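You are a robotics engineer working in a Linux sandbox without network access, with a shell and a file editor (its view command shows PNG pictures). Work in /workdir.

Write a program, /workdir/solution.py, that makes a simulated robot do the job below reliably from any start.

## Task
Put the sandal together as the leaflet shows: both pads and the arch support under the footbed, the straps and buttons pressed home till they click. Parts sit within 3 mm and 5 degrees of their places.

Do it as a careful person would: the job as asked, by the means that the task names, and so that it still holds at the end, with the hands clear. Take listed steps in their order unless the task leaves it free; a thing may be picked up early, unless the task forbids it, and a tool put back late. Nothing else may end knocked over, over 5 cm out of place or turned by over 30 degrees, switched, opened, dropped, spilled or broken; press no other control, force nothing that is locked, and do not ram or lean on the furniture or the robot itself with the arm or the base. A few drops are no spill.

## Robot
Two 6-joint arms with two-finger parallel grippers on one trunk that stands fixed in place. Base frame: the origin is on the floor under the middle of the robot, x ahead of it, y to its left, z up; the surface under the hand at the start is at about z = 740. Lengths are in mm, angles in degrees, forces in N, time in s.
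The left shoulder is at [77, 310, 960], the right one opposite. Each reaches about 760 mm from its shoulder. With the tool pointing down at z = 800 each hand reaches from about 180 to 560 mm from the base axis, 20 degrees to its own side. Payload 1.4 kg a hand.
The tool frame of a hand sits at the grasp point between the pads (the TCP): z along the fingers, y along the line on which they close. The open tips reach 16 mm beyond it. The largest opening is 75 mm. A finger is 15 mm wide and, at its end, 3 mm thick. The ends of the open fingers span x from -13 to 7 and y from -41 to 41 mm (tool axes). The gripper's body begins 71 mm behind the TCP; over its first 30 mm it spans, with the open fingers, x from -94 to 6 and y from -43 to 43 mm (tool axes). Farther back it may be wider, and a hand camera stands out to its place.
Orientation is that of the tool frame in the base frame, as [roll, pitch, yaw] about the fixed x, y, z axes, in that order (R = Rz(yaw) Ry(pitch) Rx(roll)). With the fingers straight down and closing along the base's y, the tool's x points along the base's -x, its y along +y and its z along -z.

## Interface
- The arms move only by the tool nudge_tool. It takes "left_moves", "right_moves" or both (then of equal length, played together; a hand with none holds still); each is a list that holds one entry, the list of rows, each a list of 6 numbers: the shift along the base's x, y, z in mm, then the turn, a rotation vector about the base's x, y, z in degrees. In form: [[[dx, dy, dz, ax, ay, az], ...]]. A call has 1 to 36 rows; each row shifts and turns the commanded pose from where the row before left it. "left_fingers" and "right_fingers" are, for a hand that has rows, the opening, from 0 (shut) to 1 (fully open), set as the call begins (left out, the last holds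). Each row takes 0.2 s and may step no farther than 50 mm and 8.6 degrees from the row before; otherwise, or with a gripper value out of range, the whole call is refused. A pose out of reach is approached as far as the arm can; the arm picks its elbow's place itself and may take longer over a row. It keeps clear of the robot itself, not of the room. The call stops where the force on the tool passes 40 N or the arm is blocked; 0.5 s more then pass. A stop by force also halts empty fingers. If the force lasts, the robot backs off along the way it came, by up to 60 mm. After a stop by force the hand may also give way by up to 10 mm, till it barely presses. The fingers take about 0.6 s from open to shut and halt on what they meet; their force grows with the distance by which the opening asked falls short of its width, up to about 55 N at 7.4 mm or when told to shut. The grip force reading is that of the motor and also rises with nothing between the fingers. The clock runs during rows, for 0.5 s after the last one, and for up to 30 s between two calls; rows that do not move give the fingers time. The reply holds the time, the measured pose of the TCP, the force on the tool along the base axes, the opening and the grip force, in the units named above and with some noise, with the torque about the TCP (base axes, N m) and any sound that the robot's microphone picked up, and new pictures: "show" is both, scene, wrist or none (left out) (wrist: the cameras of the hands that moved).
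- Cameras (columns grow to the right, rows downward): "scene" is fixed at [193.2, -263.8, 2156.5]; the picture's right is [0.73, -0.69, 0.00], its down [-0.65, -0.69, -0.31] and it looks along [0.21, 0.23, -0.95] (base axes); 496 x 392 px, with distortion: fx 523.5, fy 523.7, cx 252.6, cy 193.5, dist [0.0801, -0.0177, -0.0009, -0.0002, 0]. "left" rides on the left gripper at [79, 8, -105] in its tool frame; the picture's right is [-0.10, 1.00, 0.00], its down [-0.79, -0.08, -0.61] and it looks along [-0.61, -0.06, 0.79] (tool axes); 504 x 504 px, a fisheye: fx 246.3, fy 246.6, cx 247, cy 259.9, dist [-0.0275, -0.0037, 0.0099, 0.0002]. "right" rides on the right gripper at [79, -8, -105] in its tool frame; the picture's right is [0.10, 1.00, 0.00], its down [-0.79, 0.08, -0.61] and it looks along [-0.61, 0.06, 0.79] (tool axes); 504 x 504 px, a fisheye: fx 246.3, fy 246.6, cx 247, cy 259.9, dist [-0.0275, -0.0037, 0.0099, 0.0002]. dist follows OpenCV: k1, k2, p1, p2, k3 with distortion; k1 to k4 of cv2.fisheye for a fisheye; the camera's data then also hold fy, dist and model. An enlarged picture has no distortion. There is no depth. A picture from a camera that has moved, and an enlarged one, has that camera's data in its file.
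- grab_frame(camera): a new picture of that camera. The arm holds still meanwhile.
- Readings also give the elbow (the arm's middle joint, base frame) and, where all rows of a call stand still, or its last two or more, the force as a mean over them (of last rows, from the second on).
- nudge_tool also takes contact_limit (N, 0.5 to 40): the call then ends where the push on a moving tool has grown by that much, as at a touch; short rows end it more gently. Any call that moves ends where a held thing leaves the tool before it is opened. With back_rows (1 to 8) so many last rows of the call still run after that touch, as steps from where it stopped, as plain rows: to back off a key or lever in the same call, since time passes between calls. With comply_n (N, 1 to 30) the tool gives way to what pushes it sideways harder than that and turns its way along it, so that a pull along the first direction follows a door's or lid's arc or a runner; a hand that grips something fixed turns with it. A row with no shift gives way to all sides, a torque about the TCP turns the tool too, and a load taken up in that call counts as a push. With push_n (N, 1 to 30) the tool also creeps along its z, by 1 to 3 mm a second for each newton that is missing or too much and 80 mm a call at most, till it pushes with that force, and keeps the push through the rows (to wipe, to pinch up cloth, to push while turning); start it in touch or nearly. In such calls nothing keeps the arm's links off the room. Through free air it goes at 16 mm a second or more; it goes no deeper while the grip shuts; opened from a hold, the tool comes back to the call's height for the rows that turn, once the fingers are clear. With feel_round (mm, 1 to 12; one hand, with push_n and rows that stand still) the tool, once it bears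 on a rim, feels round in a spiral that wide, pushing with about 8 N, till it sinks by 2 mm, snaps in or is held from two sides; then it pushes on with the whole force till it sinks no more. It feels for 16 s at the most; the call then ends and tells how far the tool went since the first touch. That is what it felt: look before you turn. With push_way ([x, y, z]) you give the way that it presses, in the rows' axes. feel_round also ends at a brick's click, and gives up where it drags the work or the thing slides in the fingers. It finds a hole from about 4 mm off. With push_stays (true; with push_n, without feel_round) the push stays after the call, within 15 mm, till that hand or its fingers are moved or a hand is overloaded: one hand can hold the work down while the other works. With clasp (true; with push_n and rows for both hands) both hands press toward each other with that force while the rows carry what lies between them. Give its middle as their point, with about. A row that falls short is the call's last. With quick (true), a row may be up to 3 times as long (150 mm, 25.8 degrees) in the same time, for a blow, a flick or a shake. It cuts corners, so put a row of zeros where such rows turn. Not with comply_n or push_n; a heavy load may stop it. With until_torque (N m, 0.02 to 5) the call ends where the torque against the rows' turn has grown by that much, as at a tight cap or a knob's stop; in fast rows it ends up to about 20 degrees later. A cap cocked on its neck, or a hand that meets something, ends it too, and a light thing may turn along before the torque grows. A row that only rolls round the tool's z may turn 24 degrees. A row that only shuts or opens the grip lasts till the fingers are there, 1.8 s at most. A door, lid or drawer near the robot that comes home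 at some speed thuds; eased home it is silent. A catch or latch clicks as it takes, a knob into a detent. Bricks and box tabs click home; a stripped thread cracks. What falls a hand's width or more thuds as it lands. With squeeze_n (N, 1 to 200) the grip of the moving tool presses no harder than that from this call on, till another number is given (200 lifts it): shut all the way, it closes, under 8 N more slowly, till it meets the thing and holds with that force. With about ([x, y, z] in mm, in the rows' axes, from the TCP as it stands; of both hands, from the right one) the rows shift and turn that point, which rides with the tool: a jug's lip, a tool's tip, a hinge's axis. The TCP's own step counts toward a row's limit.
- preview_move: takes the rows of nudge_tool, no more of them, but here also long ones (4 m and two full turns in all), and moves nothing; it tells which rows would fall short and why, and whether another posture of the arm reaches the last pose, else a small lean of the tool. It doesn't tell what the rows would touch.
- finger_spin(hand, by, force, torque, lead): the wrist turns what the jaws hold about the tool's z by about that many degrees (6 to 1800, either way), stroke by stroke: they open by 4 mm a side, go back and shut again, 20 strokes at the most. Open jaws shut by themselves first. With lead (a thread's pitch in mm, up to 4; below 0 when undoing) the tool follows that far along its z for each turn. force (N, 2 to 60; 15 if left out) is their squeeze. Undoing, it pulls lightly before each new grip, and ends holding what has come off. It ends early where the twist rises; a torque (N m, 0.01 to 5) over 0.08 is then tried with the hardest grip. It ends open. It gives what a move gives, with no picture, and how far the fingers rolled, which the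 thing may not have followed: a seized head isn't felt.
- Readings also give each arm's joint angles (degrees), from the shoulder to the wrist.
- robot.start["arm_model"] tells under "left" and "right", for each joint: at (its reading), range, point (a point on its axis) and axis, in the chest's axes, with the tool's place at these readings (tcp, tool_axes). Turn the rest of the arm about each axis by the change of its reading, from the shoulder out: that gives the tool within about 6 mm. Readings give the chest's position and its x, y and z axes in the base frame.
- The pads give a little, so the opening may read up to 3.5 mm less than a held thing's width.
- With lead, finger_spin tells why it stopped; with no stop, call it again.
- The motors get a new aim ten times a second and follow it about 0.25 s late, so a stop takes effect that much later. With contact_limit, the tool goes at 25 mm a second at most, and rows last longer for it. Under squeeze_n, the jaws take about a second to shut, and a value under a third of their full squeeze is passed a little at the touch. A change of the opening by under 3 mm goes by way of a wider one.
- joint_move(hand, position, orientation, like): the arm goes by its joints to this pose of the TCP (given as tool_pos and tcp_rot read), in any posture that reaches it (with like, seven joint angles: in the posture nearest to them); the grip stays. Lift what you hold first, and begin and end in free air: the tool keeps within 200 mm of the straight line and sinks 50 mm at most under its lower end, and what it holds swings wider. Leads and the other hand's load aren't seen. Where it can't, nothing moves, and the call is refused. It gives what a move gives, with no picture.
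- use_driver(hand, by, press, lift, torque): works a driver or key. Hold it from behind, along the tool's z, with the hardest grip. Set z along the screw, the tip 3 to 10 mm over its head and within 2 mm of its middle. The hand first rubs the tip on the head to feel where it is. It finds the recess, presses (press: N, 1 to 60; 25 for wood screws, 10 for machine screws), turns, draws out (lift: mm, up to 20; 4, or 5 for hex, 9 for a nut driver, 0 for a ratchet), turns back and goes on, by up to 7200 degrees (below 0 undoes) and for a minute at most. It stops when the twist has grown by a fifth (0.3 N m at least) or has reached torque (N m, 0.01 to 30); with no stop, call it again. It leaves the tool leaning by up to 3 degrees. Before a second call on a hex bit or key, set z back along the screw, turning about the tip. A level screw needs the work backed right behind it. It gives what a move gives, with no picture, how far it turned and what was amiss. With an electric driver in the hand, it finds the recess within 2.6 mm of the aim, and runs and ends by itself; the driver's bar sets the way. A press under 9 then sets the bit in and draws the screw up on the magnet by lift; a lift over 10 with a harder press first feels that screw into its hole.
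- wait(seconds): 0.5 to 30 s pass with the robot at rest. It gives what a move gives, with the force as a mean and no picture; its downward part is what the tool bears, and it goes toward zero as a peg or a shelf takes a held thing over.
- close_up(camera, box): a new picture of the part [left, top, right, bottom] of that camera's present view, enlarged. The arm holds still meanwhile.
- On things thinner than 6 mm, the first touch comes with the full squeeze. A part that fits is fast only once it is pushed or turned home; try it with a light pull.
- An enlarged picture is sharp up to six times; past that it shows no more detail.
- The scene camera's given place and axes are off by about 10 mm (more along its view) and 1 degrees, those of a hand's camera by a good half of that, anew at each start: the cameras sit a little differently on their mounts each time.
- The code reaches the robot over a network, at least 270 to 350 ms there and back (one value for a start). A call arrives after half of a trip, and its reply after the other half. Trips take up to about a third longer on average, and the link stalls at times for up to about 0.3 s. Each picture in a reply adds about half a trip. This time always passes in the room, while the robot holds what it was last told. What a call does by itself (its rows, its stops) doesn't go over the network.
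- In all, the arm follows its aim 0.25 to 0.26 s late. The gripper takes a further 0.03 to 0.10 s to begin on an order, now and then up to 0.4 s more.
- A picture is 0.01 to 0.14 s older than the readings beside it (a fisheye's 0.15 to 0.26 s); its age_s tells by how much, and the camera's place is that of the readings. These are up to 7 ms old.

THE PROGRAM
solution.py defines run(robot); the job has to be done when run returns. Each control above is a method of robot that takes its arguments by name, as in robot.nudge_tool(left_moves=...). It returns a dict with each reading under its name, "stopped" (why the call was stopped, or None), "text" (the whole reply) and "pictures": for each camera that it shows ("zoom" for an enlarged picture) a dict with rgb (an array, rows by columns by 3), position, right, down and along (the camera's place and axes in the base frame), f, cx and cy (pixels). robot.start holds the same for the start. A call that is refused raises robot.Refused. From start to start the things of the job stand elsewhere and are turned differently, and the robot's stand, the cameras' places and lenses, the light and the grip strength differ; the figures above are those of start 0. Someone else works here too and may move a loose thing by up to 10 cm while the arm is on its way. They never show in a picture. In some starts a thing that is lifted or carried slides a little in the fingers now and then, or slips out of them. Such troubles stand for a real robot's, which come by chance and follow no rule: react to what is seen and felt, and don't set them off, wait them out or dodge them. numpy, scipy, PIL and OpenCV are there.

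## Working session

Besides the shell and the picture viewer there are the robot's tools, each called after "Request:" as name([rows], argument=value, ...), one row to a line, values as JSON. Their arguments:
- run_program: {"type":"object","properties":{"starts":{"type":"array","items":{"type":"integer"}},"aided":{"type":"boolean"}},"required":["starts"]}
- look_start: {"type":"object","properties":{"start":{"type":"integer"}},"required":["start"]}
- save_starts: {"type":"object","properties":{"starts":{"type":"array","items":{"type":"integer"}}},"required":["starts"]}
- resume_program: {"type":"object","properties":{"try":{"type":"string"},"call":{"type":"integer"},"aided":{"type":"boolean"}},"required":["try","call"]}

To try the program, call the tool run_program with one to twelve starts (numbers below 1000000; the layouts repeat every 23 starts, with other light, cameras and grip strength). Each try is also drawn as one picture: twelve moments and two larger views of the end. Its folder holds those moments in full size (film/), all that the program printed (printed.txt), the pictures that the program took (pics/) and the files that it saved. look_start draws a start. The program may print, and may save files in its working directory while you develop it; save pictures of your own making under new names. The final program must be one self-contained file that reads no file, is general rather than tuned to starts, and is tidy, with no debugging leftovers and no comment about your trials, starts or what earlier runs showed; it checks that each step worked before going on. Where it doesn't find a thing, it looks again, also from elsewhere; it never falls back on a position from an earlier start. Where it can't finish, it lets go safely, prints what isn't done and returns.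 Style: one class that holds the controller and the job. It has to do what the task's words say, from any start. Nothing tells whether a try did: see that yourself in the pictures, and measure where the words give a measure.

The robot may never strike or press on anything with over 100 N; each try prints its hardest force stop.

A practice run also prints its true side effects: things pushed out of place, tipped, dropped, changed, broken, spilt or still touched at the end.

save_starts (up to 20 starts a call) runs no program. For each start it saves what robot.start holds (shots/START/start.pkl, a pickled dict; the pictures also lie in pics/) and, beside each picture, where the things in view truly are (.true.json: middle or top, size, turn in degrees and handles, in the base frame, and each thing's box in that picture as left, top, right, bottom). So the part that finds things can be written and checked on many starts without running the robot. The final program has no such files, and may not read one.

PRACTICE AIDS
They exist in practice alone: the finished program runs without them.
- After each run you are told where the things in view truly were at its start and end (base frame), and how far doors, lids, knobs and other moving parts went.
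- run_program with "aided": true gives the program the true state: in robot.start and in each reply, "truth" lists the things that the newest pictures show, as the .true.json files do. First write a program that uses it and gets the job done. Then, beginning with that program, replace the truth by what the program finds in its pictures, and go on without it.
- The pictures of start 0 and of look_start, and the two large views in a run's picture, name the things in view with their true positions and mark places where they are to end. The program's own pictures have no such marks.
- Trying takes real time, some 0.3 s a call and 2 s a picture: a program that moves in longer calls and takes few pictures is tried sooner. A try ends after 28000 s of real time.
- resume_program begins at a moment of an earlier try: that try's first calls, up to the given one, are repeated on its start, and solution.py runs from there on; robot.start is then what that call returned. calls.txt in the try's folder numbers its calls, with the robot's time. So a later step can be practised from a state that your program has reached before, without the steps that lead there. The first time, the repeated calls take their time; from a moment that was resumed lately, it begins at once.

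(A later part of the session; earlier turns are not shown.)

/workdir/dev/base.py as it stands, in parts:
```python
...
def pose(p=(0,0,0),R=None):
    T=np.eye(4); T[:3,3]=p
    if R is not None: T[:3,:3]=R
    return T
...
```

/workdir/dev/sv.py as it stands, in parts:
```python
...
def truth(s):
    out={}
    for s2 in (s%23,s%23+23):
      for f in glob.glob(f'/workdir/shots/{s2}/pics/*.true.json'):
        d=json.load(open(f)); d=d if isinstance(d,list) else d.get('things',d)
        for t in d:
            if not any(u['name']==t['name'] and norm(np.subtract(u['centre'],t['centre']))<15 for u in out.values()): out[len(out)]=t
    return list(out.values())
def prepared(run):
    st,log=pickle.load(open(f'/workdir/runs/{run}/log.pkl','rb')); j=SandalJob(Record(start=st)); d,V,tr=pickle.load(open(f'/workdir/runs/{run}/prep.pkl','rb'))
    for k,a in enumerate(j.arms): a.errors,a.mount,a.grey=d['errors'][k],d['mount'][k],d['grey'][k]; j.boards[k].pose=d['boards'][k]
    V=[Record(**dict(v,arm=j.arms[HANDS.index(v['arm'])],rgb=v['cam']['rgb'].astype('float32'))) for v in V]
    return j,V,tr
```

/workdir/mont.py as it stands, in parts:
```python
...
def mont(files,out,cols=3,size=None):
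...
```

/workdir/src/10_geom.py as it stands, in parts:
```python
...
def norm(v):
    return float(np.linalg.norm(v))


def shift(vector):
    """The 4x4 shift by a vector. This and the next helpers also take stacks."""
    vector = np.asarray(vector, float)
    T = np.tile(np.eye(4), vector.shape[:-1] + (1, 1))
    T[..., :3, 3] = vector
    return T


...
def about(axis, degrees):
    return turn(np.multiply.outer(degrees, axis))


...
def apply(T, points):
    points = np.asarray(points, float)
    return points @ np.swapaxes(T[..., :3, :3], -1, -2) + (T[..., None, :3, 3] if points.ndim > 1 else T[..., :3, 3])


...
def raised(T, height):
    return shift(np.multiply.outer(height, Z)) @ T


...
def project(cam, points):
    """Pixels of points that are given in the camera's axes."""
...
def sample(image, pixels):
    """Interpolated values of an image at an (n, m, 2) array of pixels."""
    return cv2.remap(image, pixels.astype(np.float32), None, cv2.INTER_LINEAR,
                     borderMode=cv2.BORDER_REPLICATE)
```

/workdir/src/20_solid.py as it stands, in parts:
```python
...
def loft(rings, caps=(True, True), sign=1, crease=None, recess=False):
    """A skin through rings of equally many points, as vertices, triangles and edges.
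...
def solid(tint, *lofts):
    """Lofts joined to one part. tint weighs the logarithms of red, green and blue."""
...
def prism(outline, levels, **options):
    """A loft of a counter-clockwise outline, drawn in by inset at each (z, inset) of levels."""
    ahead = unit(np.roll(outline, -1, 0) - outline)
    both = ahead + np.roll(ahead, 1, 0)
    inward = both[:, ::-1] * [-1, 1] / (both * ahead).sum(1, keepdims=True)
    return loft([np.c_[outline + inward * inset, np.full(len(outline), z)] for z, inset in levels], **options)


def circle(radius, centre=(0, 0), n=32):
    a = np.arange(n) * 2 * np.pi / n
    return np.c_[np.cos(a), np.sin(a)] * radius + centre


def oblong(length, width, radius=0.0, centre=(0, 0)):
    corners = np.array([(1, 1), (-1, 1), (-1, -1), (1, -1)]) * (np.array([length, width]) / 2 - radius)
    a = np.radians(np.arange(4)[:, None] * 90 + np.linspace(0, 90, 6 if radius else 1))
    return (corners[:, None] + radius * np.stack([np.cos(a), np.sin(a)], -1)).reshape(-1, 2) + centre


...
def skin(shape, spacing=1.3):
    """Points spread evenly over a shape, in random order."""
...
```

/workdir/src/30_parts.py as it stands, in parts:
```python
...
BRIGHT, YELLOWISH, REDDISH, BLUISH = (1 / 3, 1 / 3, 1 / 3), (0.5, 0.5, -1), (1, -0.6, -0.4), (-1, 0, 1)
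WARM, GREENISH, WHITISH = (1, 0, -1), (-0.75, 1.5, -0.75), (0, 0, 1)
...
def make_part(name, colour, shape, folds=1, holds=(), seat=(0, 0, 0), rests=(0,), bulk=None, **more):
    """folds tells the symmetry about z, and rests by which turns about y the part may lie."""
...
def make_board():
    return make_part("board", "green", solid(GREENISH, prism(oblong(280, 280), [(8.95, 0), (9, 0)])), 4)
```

```bash
cd /workdir && cat src/50_vision.py src/70_job.py
```

```text
# ---------------------------------------------------------------- fitting shapes to pictures

def edge_rows(shape, T, view, reach, count):
    """The distances (pixels) from a shape's outline to the picture's edges, and how a step of T changes them."""
    seen = inv(view.pose) @ T
    outline = contour(shape, seen, view, count)
    if len(outline.u) < 4:
        return np.zeros((0, 6)), np.zeros(0), np.zeros(0), np.zeros(0)
    points = apply(seen, outline.P)
    pixels = np.clip(reach * view.cam["f"] / np.median(np.linalg.norm(points, axis=1)), 2, 40)
    offset, clear = find_edges(view, shape.tint, outline, round(pixels))
    slope = np.stack([((project(view.cam, points + 0.01 * a) - outline.u) * outline.n).sum(1) / 0.01
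                      for a in np.eye(3)], 1) @ view.pose[:3, :3].T
    lever = outline.P @ T[:3, :3].T
    return np.c_[slope, np.radians(np.cross(lever, slope))], offset, clear, np.full(len(clear), pixels)


def robust_step(J, offset, clear, pixels, stiffness, prior):
    """The step that best meets edge rows and a prior step; its information, and which rows it meets."""
    step = np.zeros(6)
    for _ in range(4):
        weight = clear / (1 + ((offset - J @ step) / np.maximum(0.5, pixels / 4)) ** 2) / np.maximum(1.5, pixels / 3) ** 2
        information = J.T @ (J * weight[:, None])
        step = np.linalg.solve(information + np.diag(stiffness), J.T @ (weight * offset) + stiffness * prior)
    return step, information, (np.abs(offset - J @ step) < np.maximum(0.8, pixels / 4)) * np.minimum(1, 2 * clear)


def fit(shape, T, views, reaches, spread, count=240):
    """Moves a shape from T onto the edges of the views.

    Edges are sought within each of the reaches (mm) in turn; spread tells how far T may be off.
    Gives the pose, what the edges tell about it (an information matrix), and the share and the
    number of outline points that lie on an edge.
    """
    start, stiffness = T, 1 / np.square(np.repeat(spread, 6 // len(spread)))
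    for reach in reaches:
        rows = map(np.concatenate, zip(*(edge_rows(shape, T, view, reach, count) for view in views)))
        step, information, hits = robust_step(*rows, stiffness, gap(start, T))
        T = moved(T, step)
    return Record(pose=T, information=information, share=hits.sum() / max(len(hits), 20), hits=hits.sum())


# ---------------------------------------------------------------- finding things by their colour

def ramp(values, low, high):
    return np.clip((values - low) / (high - low), 0, 1)


def likeness(view, colour):
    """How much each pixel looks like a colour (0 to 1), judged against the grey of the table."""
    if colour not in view.likeness:
        red, green, blue = np.moveaxis(np.log((view.rgb + 3) / (view.grey + 3)), -1, 0)
        view.likeness[colour] = ramp(green - (red + blue) / 2, 0.08, 0.18) * ramp(green - red, 0.05, 0.15)
    return view.likeness[colour]


def volume(views, colour, points):
    """The mean likeness to a colour of places in the room, over the views that see them."""
    flat = points.reshape(-1, points.shape[-2], 3)
    total, weight = np.full(flat.shape[:2], 0.03), np.full(flat.shape[:2], 0.1)
    for view in views:
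        seen = apply(inv(view.pose), flat.reshape(-1, 3))
        pixels = project(view.cam, seen).reshape(*flat.shape[:2], 2)
        free = cv2.remap(np.float32(view.mask == 0), np.float32(pixels), None, cv2.INTER_NEAREST)
        free *= (seen[:, 2] > 5).reshape(free.shape)
        total += free * sample(likeness(view, colour), pixels)
        weight += free
    return np.float32(total / weight).reshape(points.shape[:-1])


def guesses(part, views, low, high, cell, count):
    """The poses between the corners low and high in which a part best fills the places of its colour."""
    yaws = about(Z, np.arange(0, 360, 7.5))
    poses = [yaw @ rest for k, rest in enumerate(part.rests)
             for yaw in yaws[:48 if k == 1 else max(1, 48 // len(part.folds)) if len(part.folds) < 24 else 1]]
    points = np.round(apply(raised(np.array(poses), 4), part.skin[:90]) / cell).astype(int)
    reach = np.abs(points[..., :2]).max() + 3
    nx, ny = np.ceil((np.array(high) - low) / cell).astype(int) + 1
    layers = np.unique(points[..., 2])
    z, x, y = np.meshgrid(layers, np.arange(-reach, nx + reach), np.arange(-reach, ny + reach), indexing="ij")
    field = volume(views, part.colour, np.stack([x, y, z], -1) * cell + [*low, TABLE])
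    field = {k: layer - 0.6 * cv2.GaussianBlur(layer, (0, 0), 1.5 + 4 / cell) for k, layer in zip(layers, field)}
    scores = np.array([sum(field[k][reach + i:reach + i + nx, reach + j:reach + j + ny] for i, j, k in cloud)
                       for cloud in points]) / points.shape[1]
    best, top = scores.argmax(0), scores.max(0)
    out = []
    for _ in range(count):
        i, j = np.unravel_index(top.argmax(), top.shape)
        out.append((top[i, j], shift(np.r_[low + np.array([i, j]) * cell, TABLE + 4]) @ poses[best[i, j]]))
        cv2.circle(top, (int(j), int(i)), int(part.radius / cell), -1, -1)
    return out


# ---------------------------------------------------------------- the job

# Where the right hand looks at the table from (x, y, z, yaw, lean); the left hand mirrors them.
LOOKOUTS = [(300, -330, 1030, 0, 10), (215, -470, 1000, -75, 0), (330, -420, 950, 60, -10), (290, -150, 1010, 15, 5),
            (390, -260, 1060, -40, 25), (300, -230, 900, -15, -10)]


class SandalJob:
    def __init__(self, robot):
        self.robot = robot
        self.readings = robot.start
        self.arms = [self.make_arm(hand, side) for hand, side in zip(HANDS, (1, -1))]
        self.outsole = make_outsole()
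        self.steps = make_steps()
        self.boards = [make_board(), make_board()]
        self.chest = np.array(robot.start["chest position"])
        self.anchors, self.sightings = [], []

    def make_arm(self, hand, side):
        start = self.robot.start
        pivots = start["arm_model"][hand]["point"]
        arm = Record(hand=hand, side=side, base=shift(np.add(start["chest position"], [*pivots[0][:2], pivots[1][2]])),
                     errors=USUAL_ERRORS.copy(), lag=np.zeros(6), lens=start["pictures"][hand], held=None,
                     grey=np.full(3, 110, np.float32))
        arm.told_mount = inv(self.read_tool(arm)) @ camera_pose(arm.lens)
        arm.mount = frame(CAMERA_AT * [1, side, 1], *arm.told_mount[:3, :3].T)
        return arm

    # ------------------------------------------------------------ readings and motion

    def read_tool(self, arm):
        roll, pitch, yaw = self.readings[f"{arm.hand}_tcp_rot"]
        return shift(self.readings[f"{arm.hand}_tool_pos"]) @ about(Z, yaw) @ about(Y, pitch) @ about(X, roll)

    def joints(self, arm):
        return joints_at(inv(arm.base) @ self.read_tool(arm))

    def width(self, arm):
        return self.readings[f"{arm.hand}_gripper_width"]

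    def tool(self, arm, q=None):
        """Where the tool truly is, now or at these joint readings."""
        return true_tool(arm.base, self.joints(arm) if q is None else q, arm.errors)

    def joints_for(self, arm, pose, exact=True):
        """The joint readings at which the tool truly has this pose."""
        q = joints_at(inv(moved(arm.base, arm.errors[12:18])) @ pose @ shift(-arm.errors[18:]))
        return q - (deflection(q - arm.errors[:6], arm.errors) if exact else arm.errors[:6])

    def nudge(self, arm, rows, opening=None, **options):
        """Plays rows of any number; stops with the first call that the robot ends early."""
        before = self.joints(arm)
        if opening is not None:
            options[f"{arm.hand}_fingers"] = float(np.clip(opening / FULL_OPENING, 0, 1))
        for first in range(0, len(rows), 36):
            options[f"{arm.hand}_moves"] = [np.round(rows[first:first + 36], 4).tolist()]
            self.readings = self.robot.nudge_tool(**options)
            if self.readings["stopped"]:
                break
        travelled = self.joints(arm) - before
        arm.lag = np.where(np.abs(travelled) > 0.15, np.sign(travelled) * FRICTION, arm.lag)
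        return not self.readings["stopped"]

    def joint_path(self, arm, stations):
        """Joint readings from the present ones through the stations, one for each row."""
        path = [self.joints(arm)]
        for q in stations:
            poses = chain(np.linspace(path[-1], q, 21))[:, 6]
            steps = gap(poses[1:], poses[:-1])
            rows = 20 * max(np.linalg.norm(steps[:, :3], axis=1).max() / 42, np.linalg.norm(steps[:, 3:], axis=1).max() / 8)
            path += list(np.linspace(path[-1], q, int(rows) + 2)[1:])

    def swing_through(self, arm, stations, opening=None):
        poses = chain(self.joint_path(arm, stations))[:, 6]
        return self.nudge(arm, np.vstack([gap(poses[1:], poses[:-1]), np.zeros(6)]), opening)

    def lookout(self, arm, k):
        x, y, z, yaw, lean = LOOKOUTS[k]
        return self.joints_for(arm, shift((x, -y * arm.side, z)) @ down(-yaw * arm.side, lean))

    # ------------------------------------------------------------ pictures

    def view(self, arm, cam):
        """A hand camera's picture, with the joint readings and the opening that belong to it."""
        q = joints_at(inv(arm.base) @ camera_pose(cam) @ inv(arm.told_mount))
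        view = make_view(cam, self.tool(arm, q) @ arm.mount)
        view.arm, view.q, view.width = arm, q, self.width(arm)
        view.grey, view.likeness = arm.grey, {}
        view.mask = self.robot_mask(view)
        return view

    def robot_mask(self, view):
        """Where the robot itself, or the rim of the lens, fills a view."""
        to_camera = inv(view.pose)
        clouds = [apply(inv(view.arm.mount), piece) for piece in hand_pieces(view.width)[2:-1]]
        edges = np.linspace(*CHEST[:, 1], 12)
        clouds += [apply(to_camera, self.chest + box((CHEST[0, 0], a, CHEST[0, 2]), (CHEST[1, 0], b, CHEST[1, 2]), 40))
                   for a, b in zip(edges, edges[1:])]
        for arm in self.arms:
            frames = arm.base @ chain(self.joints(arm))
            clouds += [apply(to_camera, middle + ball(ARM_RADIUS)) for middle in arm_balls(frames)[:10 if arm is view.arm else 12]]
            if arm is not view.arm:
                clouds += [apply(to_camera @ frames[6], piece) for piece in hand_pieces(self.width(arm))]
        clouds += [apply(inv(view.arm.mount), piece) for piece in hand_pieces(view.width)[:2]]
        mask = cv2.dilate(np.uint8(cv2.blur(view.rgb.max(2), (5, 5)) < 7), np.ones((13, 13)))
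        for cloud in clouds:
            cloud = cloud[unit(cloud)[:, 2] > 0.2]
            if len(cloud) > 2:
                cv2.fillConvexPoly(mask, cv2.convexHull(np.int32(np.round(project(view.cam, cloud)))), 1)
        return cv2.dilate(mask, np.ones((5, 5)))

    def picture(self, arm):
        return self.view(arm, self.robot.grab_frame(camera=arm.hand)["pictures"][arm.hand])

    def close_up(self, arm, points):
        """An enlarged picture round points that are given in the camera's axes."""
        pixels = np.clip(project(arm.lens, points), 0, 503)
        half = np.clip(np.ptp(pixels, axis=0).max() / 2 + 6, 42, 125)
        middle = np.clip((pixels.min(0) + pixels.max(0)) / 2, half, 503 - half)
        frame_box = [int(v) for v in (*(middle - half), *(middle + half))]
        return self.view(arm, self.robot.close_up(camera=arm.hand, box=frame_box)["pictures"]["zoom"])

    # ------------------------------------------------------------ calibration

    def fit_mount(self, arm, views):
        """Finds how the camera sits on the hand from pictures of the fingers."""
        nominal = arm.mount
        for reach in 6, 6, 5, 4, 3, 2, 1.5, 1, 0.6:
            rows = [edge_rows(finger_shape(view.width), np.eye(4), make_view(view.cam, arm.mount), reach, 200) for view in views]
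            J, offset, clear, pixels = map(np.concatenate, zip(*rows))
            J = -np.c_[J[:, :3], J[:, 3:] - np.radians(np.cross(arm.mount[:3, 3], J[:, :3]))]
            step, _, _ = robust_step(J, offset, clear, pixels, np.repeat([0.3, 10], 3), gap(nominal, arm.mount))
            arm.mount = moved(arm.mount, step)

    def sight(self, view, anchor, found):
        """Notes where a view shows a thing that lies flat, the anchor with this number."""
        floor = np.diag(np.repeat([0.5, 0.15], 3) ** 2)
        noise = np.linalg.inv(found.information + 1e-5 * np.eye(6)) + floor
        self.sightings.append(Record(arm=view.arm, q=view.q, anchor=anchor, root=np.linalg.inv(np.linalg.cholesky(noise)),
                                     seen=view.arm.mount @ inv(view.pose) @ found.pose))

    def calibrate(self):
        """Fits the errors of both arms, and the places of the anchors, to all sightings."""
        if not self.sightings:
            return
        hand = np.array([HANDS.index(sighting.arm.hand) for sighting in self.sightings])
        base = np.array([arm.base for arm in self.arms])[hand]
        q, anchor, root, seen = (np.array([getattr(s, key) for s in self.sightings]) for key in ("q", "anchor", "root", "seen"))
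        n = len(USUAL_ERRORS)

        def unpack(x):
            steps = np.zeros((len(self.anchors), 6))
            steps[:, [0, 1, 5]] = x[2 * n:].reshape(-1, 3) * [100, 100, 30]
            return USUAL_ERRORS + x[:2 * n].reshape(2, n) * ERROR_SPREAD, moved(np.array(self.anchors), steps)

        def misfit(x):
            errors, anchors = unpack(x)
            off = np.einsum("nij,nj->ni", root, gap(true_tool(base, q, errors[hand]) @ seen, anchors[anchor]))
            return np.r_[x, (off / (1 + (off ** 2).sum(1, keepdims=True) / 20) ** 0.35).ravel()]

        first = [(arm.errors - USUAL_ERRORS) / ERROR_SPREAD for arm in self.arms] + [np.zeros(3 * len(self.anchors))]
        errors, anchors = unpack(least_squares(misfit, np.concatenate(first), ftol=1e-4, max_nfev=15).x)
        self.anchors = list(anchors)
        for arm, values in zip(self.arms, errors):
            arm.errors = values

    def find_boards(self, views):
        """Finds both boards and calibrates the arms by them."""
        board = self.boards[0]
        self.anchors = [raised(T, -4) for _, T in guesses(board, views, (50, -700), (750, 600), 10, 2)]
        for reaches in (30, 30, 20, 12, 6), (12, 6, 3), (4, 2, 1):
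            self.sightings = []
            for view in views:
                view.pose = self.tool(view.arm, view.q) @ view.arm.mount
                for k, T in enumerate(self.anchors):
                    found = fit(board.shape, T, [view], reaches, (reaches[0], reaches[0] / 6))
                    if found.share > 0.45 and found.hits > 40:
                        self.sight(view, k, found)
            self.calibrate()
        for view in views:
            view.pose = self.tool(view.arm, view.q) @ view.arm.mount
        for board, T in zip(self.boards, self.anchors):
            board.pose = T

    def measure_grey(self, views):
        """Takes the table's grey, as each hand camera shows it, from between and round the boards."""
        a, b = (board.pose for board in self.boards)
        rim = np.c_[np.vstack([oblong(300, 300, 20), circle(205)]), np.zeros(56)]
        places = np.vstack([apply(a, rim), apply(b, rim), apply(shift((a + b)[:3, 3] / 2), rim * 0.6)])
        for arm in self.arms:
            colours = []
            for view in (view for view in views if view.arm is arm):
                col, row = np.clip(project(view.cam, apply(inv(view.pose), places)), 0, 503).astype(int).T
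                colours.append(view.rgb[row, col][view.mask[row, col] == 0])
            colours = np.vstack(colours) + 3
            tints = np.log(colours / colours.mean(1, keepdims=True))
            arm.grey = np.median(colours[np.linalg.norm(tints - np.median(tints, 0), axis=1) < 0.08], 0) - 3
        for view in views:
            view.grey, view.likeness = view.arm.grey, {}
```

```bash
cd /workdir && cat solution.py dev/lib.py dev/sv.py dev/t_prep.py dev/t_col.py dev/t_cal.py mont.py tab.py tab2.py; ls runs/011_start100 runs/011_start100/pics | head -80
```

```text
exec(open('/workdir/dev/lib.py').read())
def run(robot):
    j=SandalJob(robot); log=[]
    def keep(tag,v): log.append((tag,v.arm.hand,v.cam,dict((k,x) for k,x in j.readings.items() if k not in('pictures',))))
    for a in j.arms: j.swing_through(a,[j.lookout(a,1)],75)
    for a in j.arms:
        for k in (0,2,3,4,5):
            if k==0: keep('wide',j.picture(a))
            j.swing_through(a,[j.lookout(a,k)]); keep('wide',j.picture(a))
        keep('finger',j.close_up(a,apply(inv(a.mount),finger_rings(75)[:,:6].reshape(-1,3))))
        j.swing_through(a,[j.lookout(a,0)],20)
        keep('finger',j.close_up(a,apply(inv(a.mount),finger_rings(20)[:,:7].reshape(-1,3))))
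        j.swing_through(a,[j.lookout(a,1)],75)
    if abs(robot.start['pictures']['scene']['cx']*10)%1>-1 and os.getcwd().endswith(('start100','start101')):
        L,R=j.arms
        j.swing_through(R,[j.joints_for(R,shift((320,-170,920))@down(90,40))])
        for yaw,w in((0,75),(-90,75),(-130,0),(50,0)):
            j.swing_through(L,[j.joints_for(L,shift((330,130,900))@down(yaw,0))],w)
            keep('hand',j.picture(R)); keep('hand',j.close_up(R,apply(inv(j.tool(R)@R.mount)@j.tool(L),box((-100,-60,-200),(100,60,16),100))))
        G=shift((400,-250,900))@down(20,0); j.swing_through(L,[j.lookout(L,1)]); j.swing_through(R,[j.joints_for(R,G)])
        rg=np.random.default_rng(0); tr=[]
        for i in range(40):
            d=np.r_[rg.normal(size=3),rg.normal(size=3)*.3]*(.5 if i%2 else 1.2); q0=j.joints(R); T0=j.read_tool(R)
            j.nudge(R,np.array([d])); tr.append((q0,joints_at(inv(R.base)@moved(T0,d)),j.joints(R)))
            if i%8==0:
                q0=j.joints(R); j.nudge(R,np.zeros((3,6))); tr.append((q0,q0,j.joints(R)))
        pickle.dump(tr,open('fric.pkl','wb'))
    pickle.dump((robot.start,log),open('log.pkl','wb'))
import sys,pickle,glob,time,json,os
for _f in sorted(glob.glob('/workdir/src/*.py')): exec(compile(open(_f).read(),_f,'exec'))
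np.set_printoptions(precision=2,suppress=True,linewidth=200)
sys.path.insert(0,'/workdir')
from mont import mont
exec(open('/workdir/dev/lib.py').read())
def replay(run):
    st,log=pickle.load(open(f'/workdir/runs/{run}/log.pkl','rb')); j=SandalJob(Record(start=st)); out=[]
    for tag,h,cam,r in log:
        j.readings=r; v=j.view(j.arms[HANDS.index(h)],cam); v.tag=tag; v.r=r; out.append(v)
    return j,out
def bgr(v,g=1.3): return np.clip(v.cam['rgb'][:,:,::-1]*float(g),0,255).astype('uint8').copy()
def dots(a,v,P,col=(0,255,0),r=10):
    for u in project(v.cam,apply(inv(v.pose),P)):
        if np.abs(u).max()<2000: cv2.circle(a,(int(u[0]*16+.5),int(u[1]*16+.5)),r,col,-1,cv2.LINE_AA,4)
    return a
def truth(s):
    out={}
    for s2 in (s%23,s%23+23):
      for f in glob.glob(f'/workdir/shots/{s2}/pics/*.true.json'):
        d=json.load(open(f)); d=d if isinstance(d,list) else d.get('things',d)
        for t in d:
            if not any(u['name']==t['name'] and norm(np.subtract(u['centre'],t['centre']))<15 for u in out.values()): out[len(out)]=t
    return list(out.values())
def prepared(run):
    st,log=pickle.load(open(f'/workdir/runs/{run}/log.pkl','rb')); j=SandalJob(Record(start=st)); d,V,tr=pickle.load(open(f'/workdir/runs/{run}/prep.pkl','rb'))
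    for k,a in enumerate(j.arms): a.errors,a.mount,a.grey=d['errors'][k],d['mount'][k],d['grey'][k]; j.boards[k].pose=d['boards'][k]
    V=[Record(**dict(v,arm=j.arms[HANDS.index(v['arm'])],rgb=v['cam']['rgb'].astype('float32'))) for v in V]
    return j,V,tr
__name__='x'
exec(open('/workdir/dev/t_cal.py').read())
for run in sys.argv[1:]:
    j,V,tr=prep(run,False); j.measure_grey(V)
    A=[];B=[]
    for b in j.boards:
        t=min([t for t in tr if 'board' in t['name']],key=lambda t:norm(t['centre']-b.pose[:3,3])); A.append(t['centre'][:2]+[740]); B.append(b.pose[:3,3])
    A=np.array(A);B=np.array(B); W=shift(B.mean(0))@about(Z,heading(B[1]-B[0])-heading(A[1]-A[0]))@shift(-A.mean(0))
    for t in tr: t['c']=apply(W,t['centre']); t['y']=t['yaw']+heading(W[:3,0])
    pickle.dump((dict(errors=[a.errors for a in j.arms],mount=[a.mount for a in j.arms],grey=[a.grey for a in j.arms],boards=[b.pose for b in j.boards]),[dict(vars(v),arm=v.arm.hand,rgb=None,likeness={}) for v in V],tr),open(f'/workdir/runs/{run}/prep.pkl','wb'))
exec(open('/workdir/dev/sv.py').read())
import collections
C=collections.defaultdict(list); ims=[]
for s in range(100,112):
    j,V,tr=prepared(f'011_start{s}'); print(s,[a.grey for a in j.arms])
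    for t in tr:
        n=t['name']
        if 'leaflet' in n: continue
        if 'board' in n: P=apply(shift(t['c']*[1,1,0]+Z*749)@about(Z,t['y']),[[100,100,0],[-100,-100,0],[100,-100,0],[-100,100,0]]); n='board'
        elif n.endswith('strap'):
            if t['tilt']>1: continue
            P=apply(shift(t['c']*[1,1,0]+Z*(t['foot_top_z'][1]-(4 if 'toe' in n else 10)))@about(Z,t['y']),[[0,14,0],[0,-14,0]])
        else: P=[t['c']+Z*(t['size'][2]/2-2)]
        for v in V:
            X_=apply(inv(v.pose),np.array(P))
            for x,u in zip(X_,project(v.cam,X_)):
                c,r=np.round(u).astype(int)
                if x[2]>0 and 0<=c<504 and 0<=r<504 and v.mask[r,c]==0 and norm(x)<600: C[n].append(np.log((v.rgb[r-1:r+2,c-1:c+2].mean((0,1))+3)/(v.grey+3)))
    x,y=np.meshgrid(np.arange(950,0,-3.5),np.arange(850,-900,-3.5),indexing='ij'); P=np.stack([x,y,x*0+742],-1); st=[]
    for v in V:
        X_=apply(inv(v.pose),P.reshape(-1,3)); u=project(v.cam,X_).reshape(*x.shape,2); a=sample(v.rgb,u)*100/v.grey
        m=cv2.remap(np.float32(v.mask==0),np.float32(u),None,cv2.INTER_NEAREST)*(X_[:,2]>5).reshape(x.shape); a[m==0]=np.nan; st.append(a)
    import warnings; warnings.simplefilter('ignore')
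    a=np.nan_to_num(np.nanmedian(st,0))[:,:,::-1].clip(0,255).astype('uint8').copy()
    for yy in range(-800,801,100): cv2.line(a,(int((850-yy)/3.5),262 if yy%500 else 250),(int((850-yy)/3.5),271),(0,255,255))
    cv2.putText(a,str(s),(3,14),0,.5,(0,255,255)); ims.append(a)
mont(ims,'/workdir/pics/a.png',3)
for n,c in C.items():
    c=np.array(c); f=np.c_[c.mean(1),c[:,0]-c[:,1],c[:,1]-c[:,2]]; print(n.ljust(15),len(c),*[np.percentile(f[:,k],[3,15,50,85,97]) for k in range(3)])
exec(open('/workdir/dev/sv.py').read())
def prep(run,verbose=True):
    st,log=pickle.load(open(f'/workdir/runs/{run}/log.pkl','rb')); log=[e for e in log if e[0]!='hand']; j=SandalJob(Record(start=st))
    def views():
        out=[]
        for tag,h,cam,r in log:
            j.readings=r; v=j.view(j.arms[HANDS.index(h)],cam); v.tag=tag; out.append(v)
        return out
    t=time.time(); V=views()
    for a in j.arms:
        n=a.mount; j.fit_mount(a,[v for v in V if v.arm is a][-5:])
        if verbose: print(gap(a.mount,n),end=' ')
    t1=time.time(); V=[v for v in views() if v.tag=='wide']; j.find_boards(V)
    tr=truth(int(run.split('start')[1]))
    if verbose:
        print(len(j.sightings),round(t1-t,1),round(time.time()-t1,1),end=' ')
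        for b in j.boards:
            t=min([t for t in tr if 'board' in t['name']],key=lambda t:norm(t['centre']-b.pose[:3,3]))
            print(np.r_[b.pose[:2,3]-t['centre'][:2],(heading(b.pose[:3,0])-t['yaw']+45)%90-45],end=' ')
        print()
    return j,V,tr
if __name__=='__main__':
    for s in sys.argv[1:]: j,V,tr=prep(s)
    ims=[]
    for v in V[::2]:
        a=bgr(v); a[cv2.morphologyEx(v.mask,cv2.MORPH_GRADIENT,np.ones((2,2)))>0]=(255,0,255)
        for b in j.boards: dots(a,v,apply(b.pose,contour(b.shape,inv(v.pose)@b.pose,v,100).P))
        ims.append(a)
    mont(ims,'/workdir/pics/a.png',3)
import cv2,sys,numpy as np
def mont(files,out,cols=3,size=None):
    ims=[cv2.imread(f) if isinstance(f,str) else f for f in files]
    if size: ims=[cv2.resize(i,(size,int(size*i.shape[0]/i.shape[1])),interpolation=cv2.INTER_AREA if size<i.shape[1] else cv2.INTER_CUBIC) for i in ims]
    h=max(i.shape[0] for i in ims); w=max(i.shape[1] for i in ims)
    rows=(len(ims)+cols-1)//cols
    M=np.zeros((rows*h,cols*w,3),np.uint8)
    for k,i in enumerate(ims):
        M[k//cols*h:k//cols*h+i.shape[0],k%cols*w:k%cols*w+i.shape[1]]=i
        if isinstance(files[k],str): cv2.putText(M,files[k].split('/')[-1][:-4],(k%cols*w+3,k//cols*h+12),0,0.45,(0,255,255),1)
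    cv2.imwrite(out,M)
if __name__=='__main__':
    mont(sys.argv[4:],sys.argv[1],int(sys.argv[2]),int(sys.argv[3]) or None)
import json,pickle,sys
for s in map(int,sys.argv[1:]):
    T={}
    for c in ['scene','right','left']:
        for t in json.load(open(f'shots/{s}/pics/000_{c}.true.json'))['things']:
            T[(t['name'],tuple(t['centre']))]=t
    st=pickle.load(open(f'shots/{s}/start.pkl','rb'))
    print('== start',s,st['left_tool_pos'],st['right_tool_pos'],st['pictures']['scene']['position'])
    for k,t in T.items():
        print('  ',t['name'][:12].ljust(12),[int(v) for v in t['centre']],[int(v) for v in t['size']],int(t['yaw']),t['tilt'],[int(v) for v in t['foot_top_z']],{a:b for a,b in t.items() if a not in ('name','centre','size','yaw','tilt','foot_top_z','box')} or '')
import json,pickle,sys,numpy as np
def truth(s):
    T={}
    for c in ['scene','right','left']:
        for t in json.load(open(f'shots/{s}/pics/000_{c}.true.json'))['things']:
            T[(t['name'],tuple(t['centre']))]=t
    return list(T.values())
if __name__=='__main__':
  for name in ['sandal outsole','footbed','heel pad','ball pad','arch support','toe strap','middle strap','instep strap','strap button']:
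    print(name)
    out=[]
    for s in range(0,23):
        for t in truth(s):
            if t['name']==name: out.append(f"{s}:({int(t['centre'][0])},{int(t['centre'][1])},{int(t['centre'][2])}) y{int(t['yaw'])}"+(f" T{t['tilt']}" if t['tilt'] else ''))
    print('; '.join(out))
runs/011_start100:
calls.txt
film
film.png
fric.pkl
log.pkl
pics
prep.pkl
printed.txt
solution.py

runs/011_start100/pics:
000_left.json
000_left.png
000_right.json
000_right.png
000_scene.json
000_scene.png
004_left.json
004_left.png
006_left.json
006_left.png
009_left.json
009_left.png
011_left.json
011_left.png
014_left.json
014_left.png
016_left.json
016_left.png
017_zoom.json
017_zoom.png
020_zoom.json
020_zoom.png
022_right.json
022_right.png
025_right.json
025_right.png
027_right.json
027_right.png
030_right.json
030_right.png
032_right.json
032_right.png
035_right.json
035_right.png
036_zoom.json
036_zoom.png
038_zoom.json
038_zoom.png
044_right.json
044_right.png
045_zoom.json
045_zoom.png
048_right.json
048_right.png
049_zoom.json
049_zoom.png
051_right.json
051_right.png
052_zoom.json
052_zoom.png
055_right.json
055_right.png
056_zoom.json
056_zoom.png
```

View /workdir/start0/pics/000_scene.png

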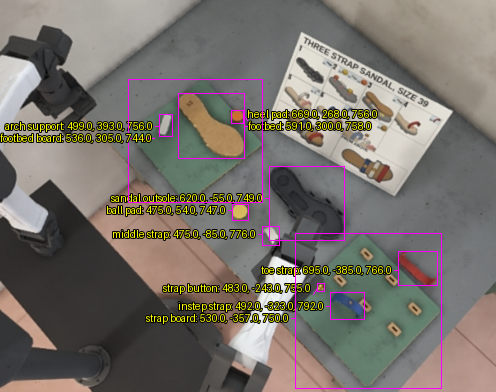

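```bash
cd /workdir && cat > dev/t_lay.py <<'E'
exec(open('/workdir/dev/sv.py').read())
ims=[]
for s in range(23):
    a=np.full((300,460,3),90,np.uint8); px=lambda P: np.int32(np.c_[(750-P[:,1])/3.3,(950-P[:,0])/3.3])
    tr=sorted(truth(s),key=lambda t:-t['size'][0]*t['size'][1])
    col={'board':(60,120,60),'leaflet':(230,230,230),'outsole':(0,0,0),'footbed':(90,150,200),'heel':(0,120,255),'ball':(0,230,230),'arch':(255,200,255),'toe':(0,0,255),'middle':(255,255,255),'instep':(255,80,0),'button':(0,255,0)}
    for t in tr:
        c=[v for k,v in col.items() if k in t['name']][0]
        P=apply(shift(t['centre'])@about(Z,t['yaw']),np.c_[oblong(*t['size'][:2]),np.zeros(4)]); cv2.fillConvexPoly(a,px(P),c)
    for y in (300,-300): cv2.circle(a,tuple(map(int,px(np.array([[60,y]]))[0])),int(490/3.3),(0,255,255))
    cv2.putText(a,str(s)+' n%d'%len(tr),(3,14),0,.5,(0,255,255)); ims.append(a)
mont(ims,'/workdir/pics/a.png',4)
print(truth(0)[:3])
E
OMP_NUM_THREADS=1 python3 dev/t_lay.py
```

```text
[{'name': 'sandal outsole', 'centre': [620.0, -55.0, 749.0], 'size': [263.0, 117.0, 19.0], 'yaw': -93.0, 'tilt': 0, 'foot_top_z': [740.0, 759.0], 'box': [269, 166, 344, 240]}, {'name': 'heel pad', 'centre': [669.0, 268.0, 756.0], 'size': [34.0, 34.0, 14.0], 'yaw': -96.0, 'tilt': 0, 'foot_top_z': [749.0, 763.0], 'box': [231, 110, 243, 123]}, {'name': 'ball pad', 'centre': [475.0, 54.0, 747.0], 'size': [42.0, 42.0, 14.0], 'yaw': -180.0, 'tilt': 0, 'foot_top_z': [740.0, 754.0], 'box': [232, 204, 248, 220]}]
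```

View /workdir/pics/a.png

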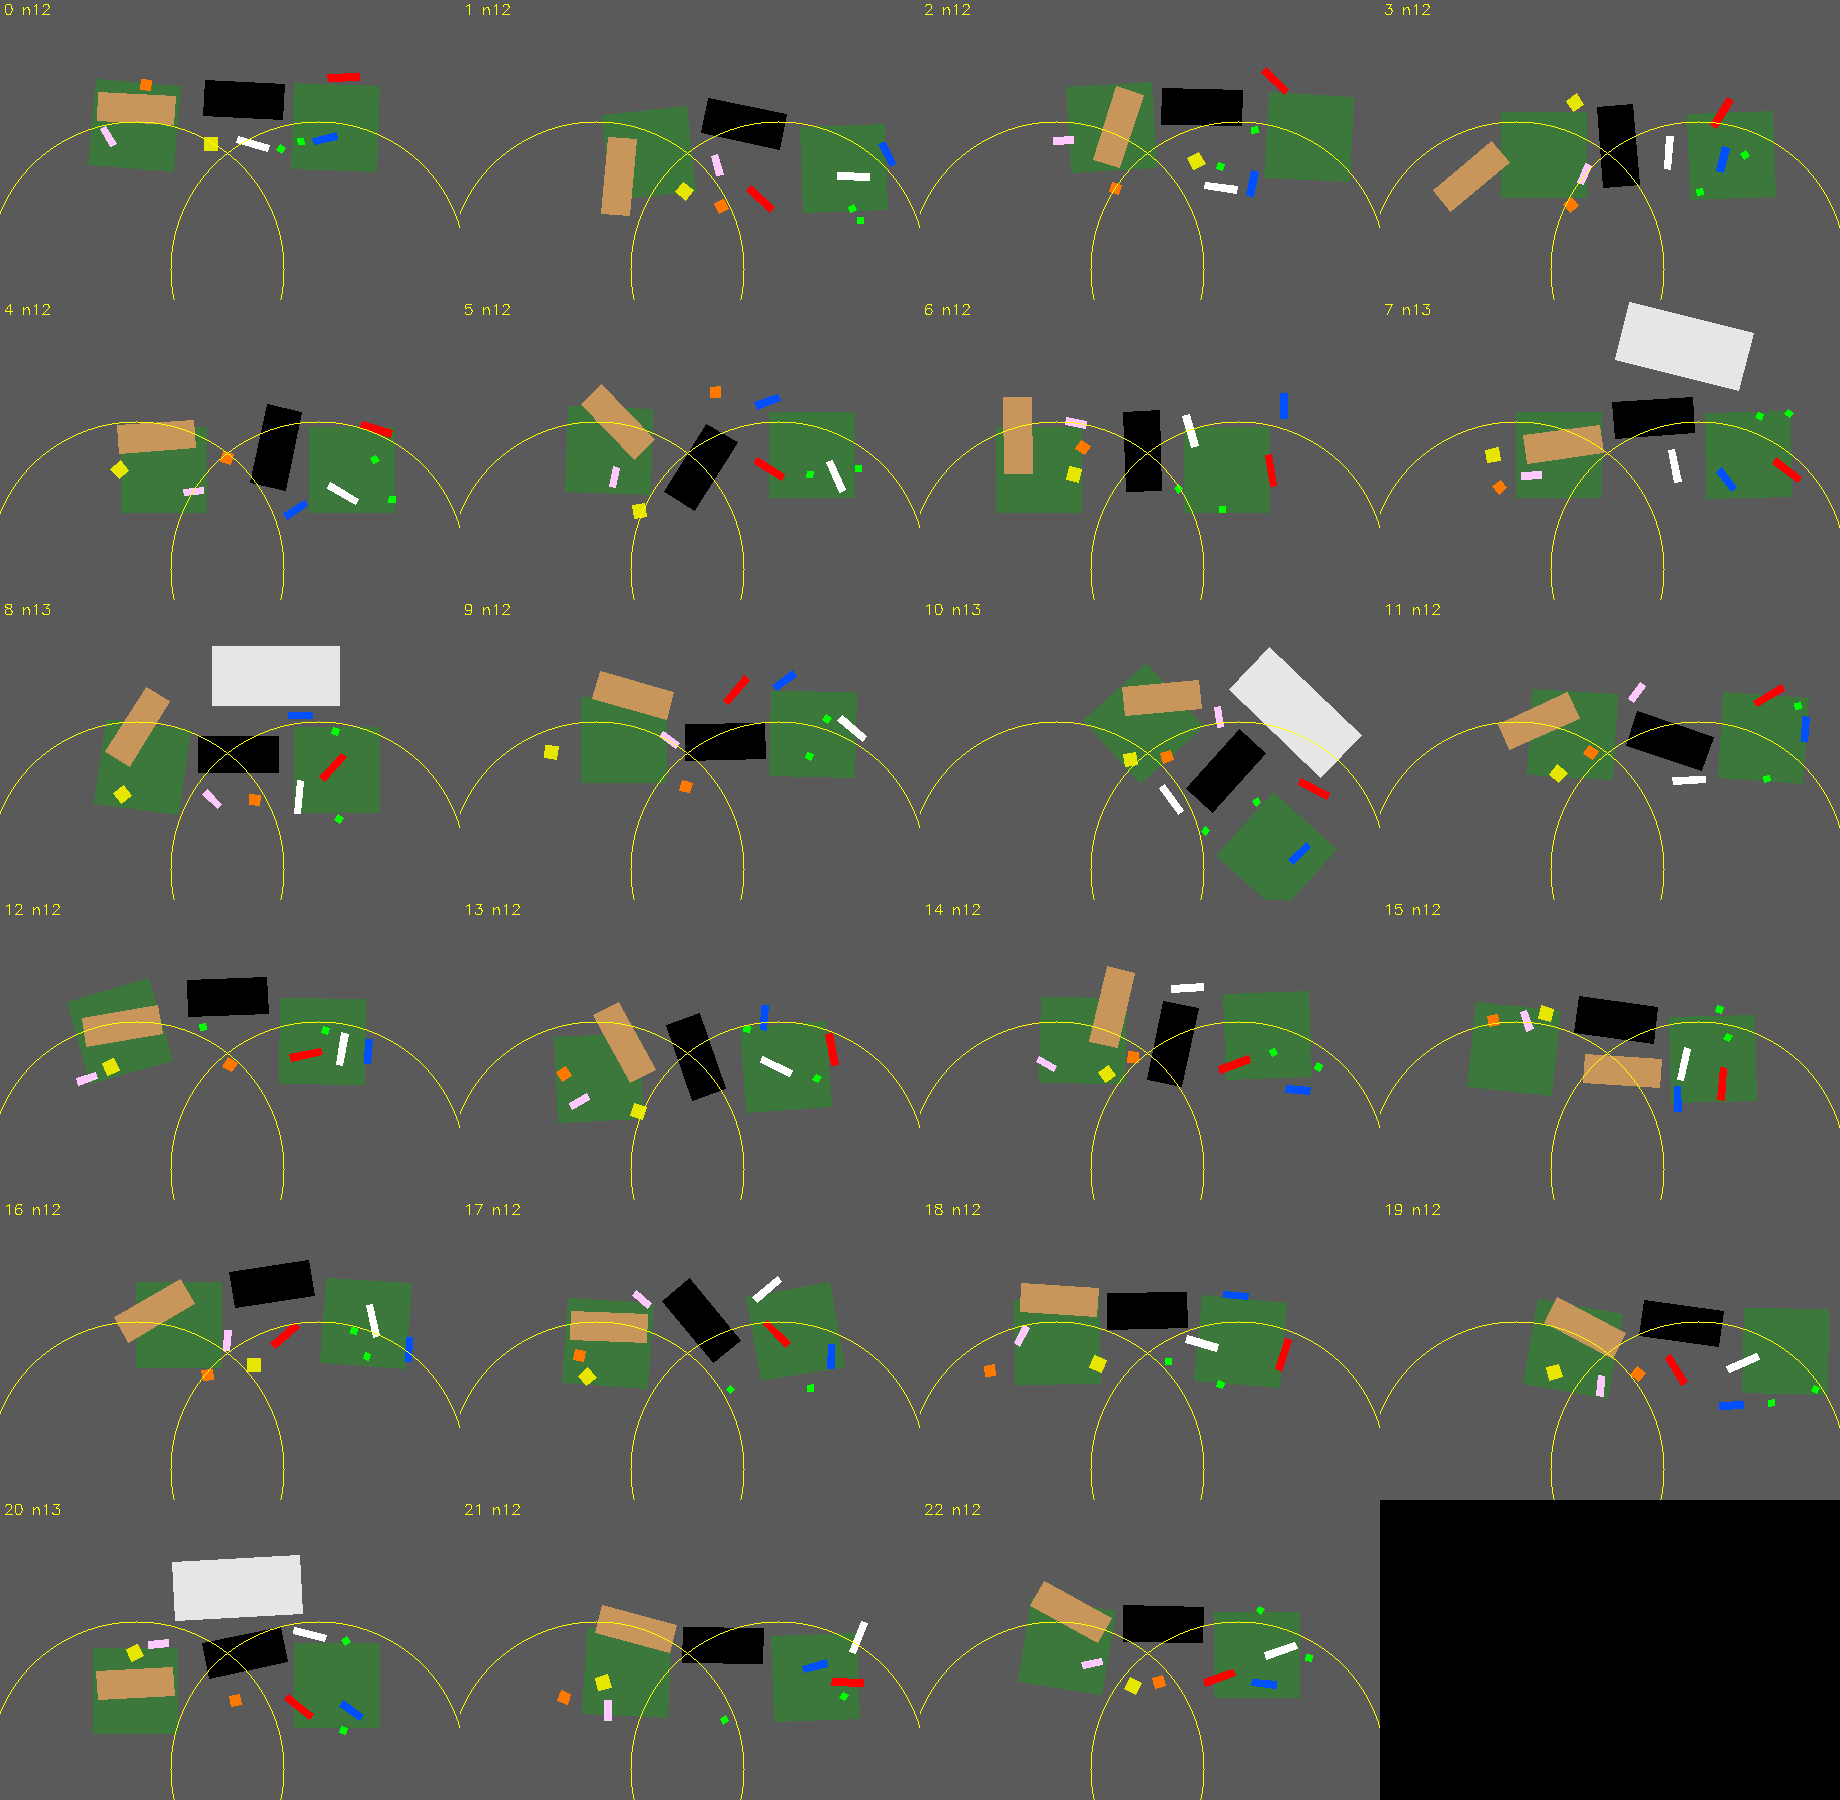

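```bash
cd /workdir && python3 - <<'E'
import re
p='src/50_vision.py'; s=open(p).read()
i=s.index('# ---------------------------------------------------------------- finding things by their colour')
s=s[:i]+'''# ---------------------------------------------------------------- finding things by their colour

# Each colour's range of log brightness, log red over green and log green over blue, against the table's grey.
COLOURS = {
    "green": ((-0.9, 0.3), (-0.8, -0.17), (0.08, 0.6)), "black": ((-2.5, -0.65), (-0.1, 0.12), (-0.2, 0.1)),
    "white": ((0.35, 1.5), (-0.06, 0.1), (-0.06, 0.12)), "tan": ((-0.4, 0.5), (0.18, 0.36), (0.3, 0.52)),
    "orange": ((-0.8, 0.5), (0.5, 0.9), (0.5, 1.3)), "yellow": ((-0.4, 0.7), (0.08, 0.3), (0.7, 2)),
    "brass": ((-1.2, 0.5), (0.1, 0.45), (0.6, 2)), "red": ((-1.2, 0.3), (0.65, 1.6), (-0.1, 0.3)),
    "blue": ((-1.2, 0.4), (-1, -0.1), (-1, -0.25))}


def likeness(view, colour):
    """How much each pixel looks like a colour (0 to 1)."""
    if colour not in view.likeness:
        logs = np.log((view.rgb + 3) / (view.grey + 3))
        features = logs @ np.float32([BRIGHT, (1, -1, 0), (0, 1, -1)]).T
        low, high = np.float32(COLOURS[colour]).T
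        slack = np.float32([0.3, 0.1, 0.12]) + 0.15 * np.abs(np.clip(0, low, high)) * np.float32([0, 1, 1])
        outside = (features - np.clip(features, low, high)) / slack
        view.likeness[colour] = np.clip(1 - np.linalg.norm(outside, axis=-1), 0, 1)
    return view.likeness[colour]


def volume(views, colour, points):
    """The mean likeness to a colour of places in the room, over the views that see them."""
    flat = points.reshape(-1, points.shape[-2], 3)
    total, weight = np.full(flat.shape[:2], 0.03), np.full(flat.shape[:2], 0.1)
    for view in views:
        seen = apply(inv(view.pose), flat.reshape(-1, 3))
        pixels = project(view.cam, seen).reshape(*flat.shape[:2], 2)
        free = cv2.remap(np.float32(view.mask == 0), np.float32(pixels), None, cv2.INTER_NEAREST)
        free *= (seen[:, 2] > 5).reshape(free.shape)
        total += free * sample(likeness(view, colour), pixels)
        weight += free
    return np.float32(total / weight).reshape(points.shape[:-1])


def postures(part, count):
    """The ways in which a part may lie at the origin, in count steps round the vertical."""
    yaws = about(Z, np.arange(count) * 360 / count)
    return np.array([yaw @ rest for rest in part.rests
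                     for yaw in (yaws if abs(rest[2, 2]) < 0.5 else yaws[:max(1, count // len(part.folds))])])


def guesses(part, views, low, high, count, allowed=None):
    """The poses between the corners low and high in which a part best fills the places of its colour."""
    cell = np.clip(part.radius / 10, 4, 12)
    poses = raised(postures(part, 48 if part.radius > 30 else 1), 4)
    points = np.round(apply(poses, part.skin[:90]) / cell).astype(int)
    reach = np.abs(points[..., :2]).max() + 3
    nx, ny = np.ceil((np.array(high) - low) / cell).astype(int) + 1
    layers = np.unique(points[..., 2])
    z, x, y = np.meshgrid(layers, np.arange(-reach, nx + reach), np.arange(-reach, ny + reach), indexing="ij")
    places = np.stack([x, y, z], -1) * cell + [*low, TABLE]
    field = volume(views, part.colour, places)
    field = np.array([layer - 0.6 * cv2.GaussianBlur(layer, (0, 0), 1.5 + 4 / cell) for layer in field])
    if allowed is not None:
        field[~allowed(places)] = -0.1
    field = dict(zip(layers, field))
    scores = np.array([sum(field[k][reach + i:reach + i + nx, reach + j:reach + j + ny] for i, j, k in cloud)
                       for cloud in points]) / points.shape[1]
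    best, top = scores.argmax(0), scores.max(0)
    out = []
    for _ in range(count):
        i, j = np.unravel_index(top.argmax(), top.shape)
        out.append((top[i, j], shift(np.r_[low + np.array([i, j]) * cell, TABLE]) @ poses[best[i, j]]))
        cv2.circle(top, (int(j), int(i)), int(part.radius / cell), -1, -1)
    return out


'''
open(p,'w').write(s)
p='src/30_parts.py'; s=open(p).read()
s=s.rstrip()+'''


def make_leaflet():
    """An A3 sheet that leans back from its lower edge, along x."""
    sheet = loft([[(x + back, y, z) for x, y, z in ((0, -210, 0), (0, 210, 0), (135, 210, 265), (135, -210, 265))]
                  for back in (0, 1)])
    return make_part("leaflet", "white", solid(BRIGHT, sheet))


'''
s=s.replace('''    return make_part("board", "green", solid(GREENISH, prism(oblong(280, 280), [(8.95, 0), (9, 0)])), 4)''','''    top = prism(oblong(280, 280), [(8.95, 0), (9, 0)])
    return make_part("board", "green", solid(GREENISH, top), 4)''') if 0 else s
open(p,'w').write(s)
p='src/70_job.py'; s=open(p).read()
s=s.replace("guesses(board, views, (50, -700), (750, 600), 10, 2)","guesses(board, views, (50, -700), (750, 600), 2)")
open(p,'w').write(s)
E
cat > dev/t_find.py <<'E'
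exec(open('/workdir/dev/sv.py').read())
key={'outsole':'outsole','button':'button'}
for s in map(int,sys.argv[1:]):
    j,V,tr=prepared(f'011_start{s}'); print('==',s)
    B=np.array([b.pose[:2,3] for b in j.boards]); low,high=B.min(0)-280,B.max(0)+280
    for part in [make_leaflet(),j.outsole]+j.steps[:-1]:
        t0=time.time(); lf=part.name=='leaflet'
        G=guesses(part,V,low,high+200*lf,3); t1=time.time()
        T=[t for t in tr if part.name.split()[0] in t['name'] and 'board' not in t['name']]
        o=part.name[:8].ljust(8)+' %.1fs'%(t1-t0)
        for sc,P in G:
            c=apply(P,part.middle); d=min([norm(t['c']-c) for t in T]+[999]); o+=' | %.2f d%3d'%(sc,d)
        print(o, G[0][1][:2,3] if lf else '')
E
OMP_NUM_THREADS=1 python3 dev/t_find.py 100 101 102 103
```

```text
== 100
leaflet  1.5s | 0.42 d811 | 0.40 d916 | 0.38 d999 [414.86 651.43]
outsole  0.3s | 0.36 d 18 | 0.27 d388 | 0.23 d345 
heel pad 0.7s | 0.25 d 13 | 0.20 d 18 | 0.15 d538 
arch sup 0.3s | 0.45 d380 | 0.45 d327 | 0.43 d337 
ball pad 1.2s | 0.36 d  4 | 0.20 d 18 | 0.15 d 23 
footbed  0.3s | 0.44 d  5 | 0.23 d126 | 0.22 d120 
toe stra 1.6s | 0.48 d  4 | 0.23 d 60 | 0.20 d200 
middle s 0.8s | 0.46 d379 | 0.44 d355 | 0.43 d434 
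instep s 1.7s | 0.42 d 18 | 0.25 d 77 | 0.20 d 57 
button o 0.7s | 0.52 d717 | 0.51 d714 | 0.50 d726 
== 101
leaflet  0.8s | 0.41 d999 | 0.40 d999 | 0.39 d999 [519.9  623.27]
outsole  0.3s | 0.42 d 14 | 0.24 d139 | 0.19 d127 
heel pad 0.5s | 0.38 d 14 | 0.32 d 15 | 0.19 d 19 
arch sup 0.4s | 0.46 d308 | 0.45 d297 | 0.45 d282 
ball pad 0.6s | 0.36 d 13 | 0.25 d 25 | 0.22 d 25 
footbed  0.3s | 0.41 d  9 | 0.26 d116 | 0.20 d336 
toe stra 0.7s | 0.38 d 14 | 0.29 d 75 | 0.27 d 66 
middle s 0.5s | 0.45 d699 | 0.44 d497 | 0.40 d386 
instep s 1.2s | 0.39 d 15 | 0.31 d 79 | 0.23 d 54 
button o 0.6s | 0.52 d841 | 0.51 d845 | 0.49 d837 
== 102
leaflet  0.8s | 0.41 d914 | 0.41 d743 | 0.40 d999 [620.09 470.82]
outsole  0.4s | 0.38 d 13 | 0.28 d293 | 0.24 d288 
heel pad 0.6s | 0.44 d  4 | 0.25 d 15 | 0.24 d 18 
arch sup 0.4s | 0.48 d107 | 0.47 d372 | 0.45 d196 
ball pad 0.7s | 0.41 d  4 | 0.24 d 19 | 0.19 d 23 
footbed  0.3s | 0.44 d  6 | 0.29 d115 | 0.23 d125 
toe stra 1.2s | 0.46 d 13 | 0.24 d 66 | 0.23 d122 
middle s 0.6s | 0.46 d535 | 0.45 d454 | 0.43 d453 
instep s 1.6s | 0.50 d  5 | 0.23 d 82 | 0.23 d 70 
button o 1.0s | 0.56 d335 | 0.54 d343 | 0.54 d348 
== 103
leaflet  0.8s | 0.38 d999 | 0.37 d999 | 0.36 d999 [ 940.92 -381.56]
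outsole  0.3s | 0.43 d 17 | 0.21 d143 | 0.19 d132 
heel pad 0.5s | 0.39 d  5 | 0.25 d 13 | 0.22 d 16 
arch sup 0.3s | 0.45 d170 | 0.45 d 90 | 0.44 d 71 
ball pad 0.5s | 0.46 d  4 | 0.22 d 20 | 0.21 d 21 
footbed  0.3s | 0.48 d  4 | 0.26 d126 | 0.25 d119 
toe stra 0.8s | 0.40 d 19 | 0.27 d 99 | 0.25 d 49 
middle s 0.4s | 0.47 d443 | 0.44 d475 | 0.43 d394 
instep s 2.1s | 0.37 d  5 | 0.25 d 65 | 0.25 d 63 
button o 0.6s | 0.55 d684 | 0.55 d700 | 0.55 d688 
```

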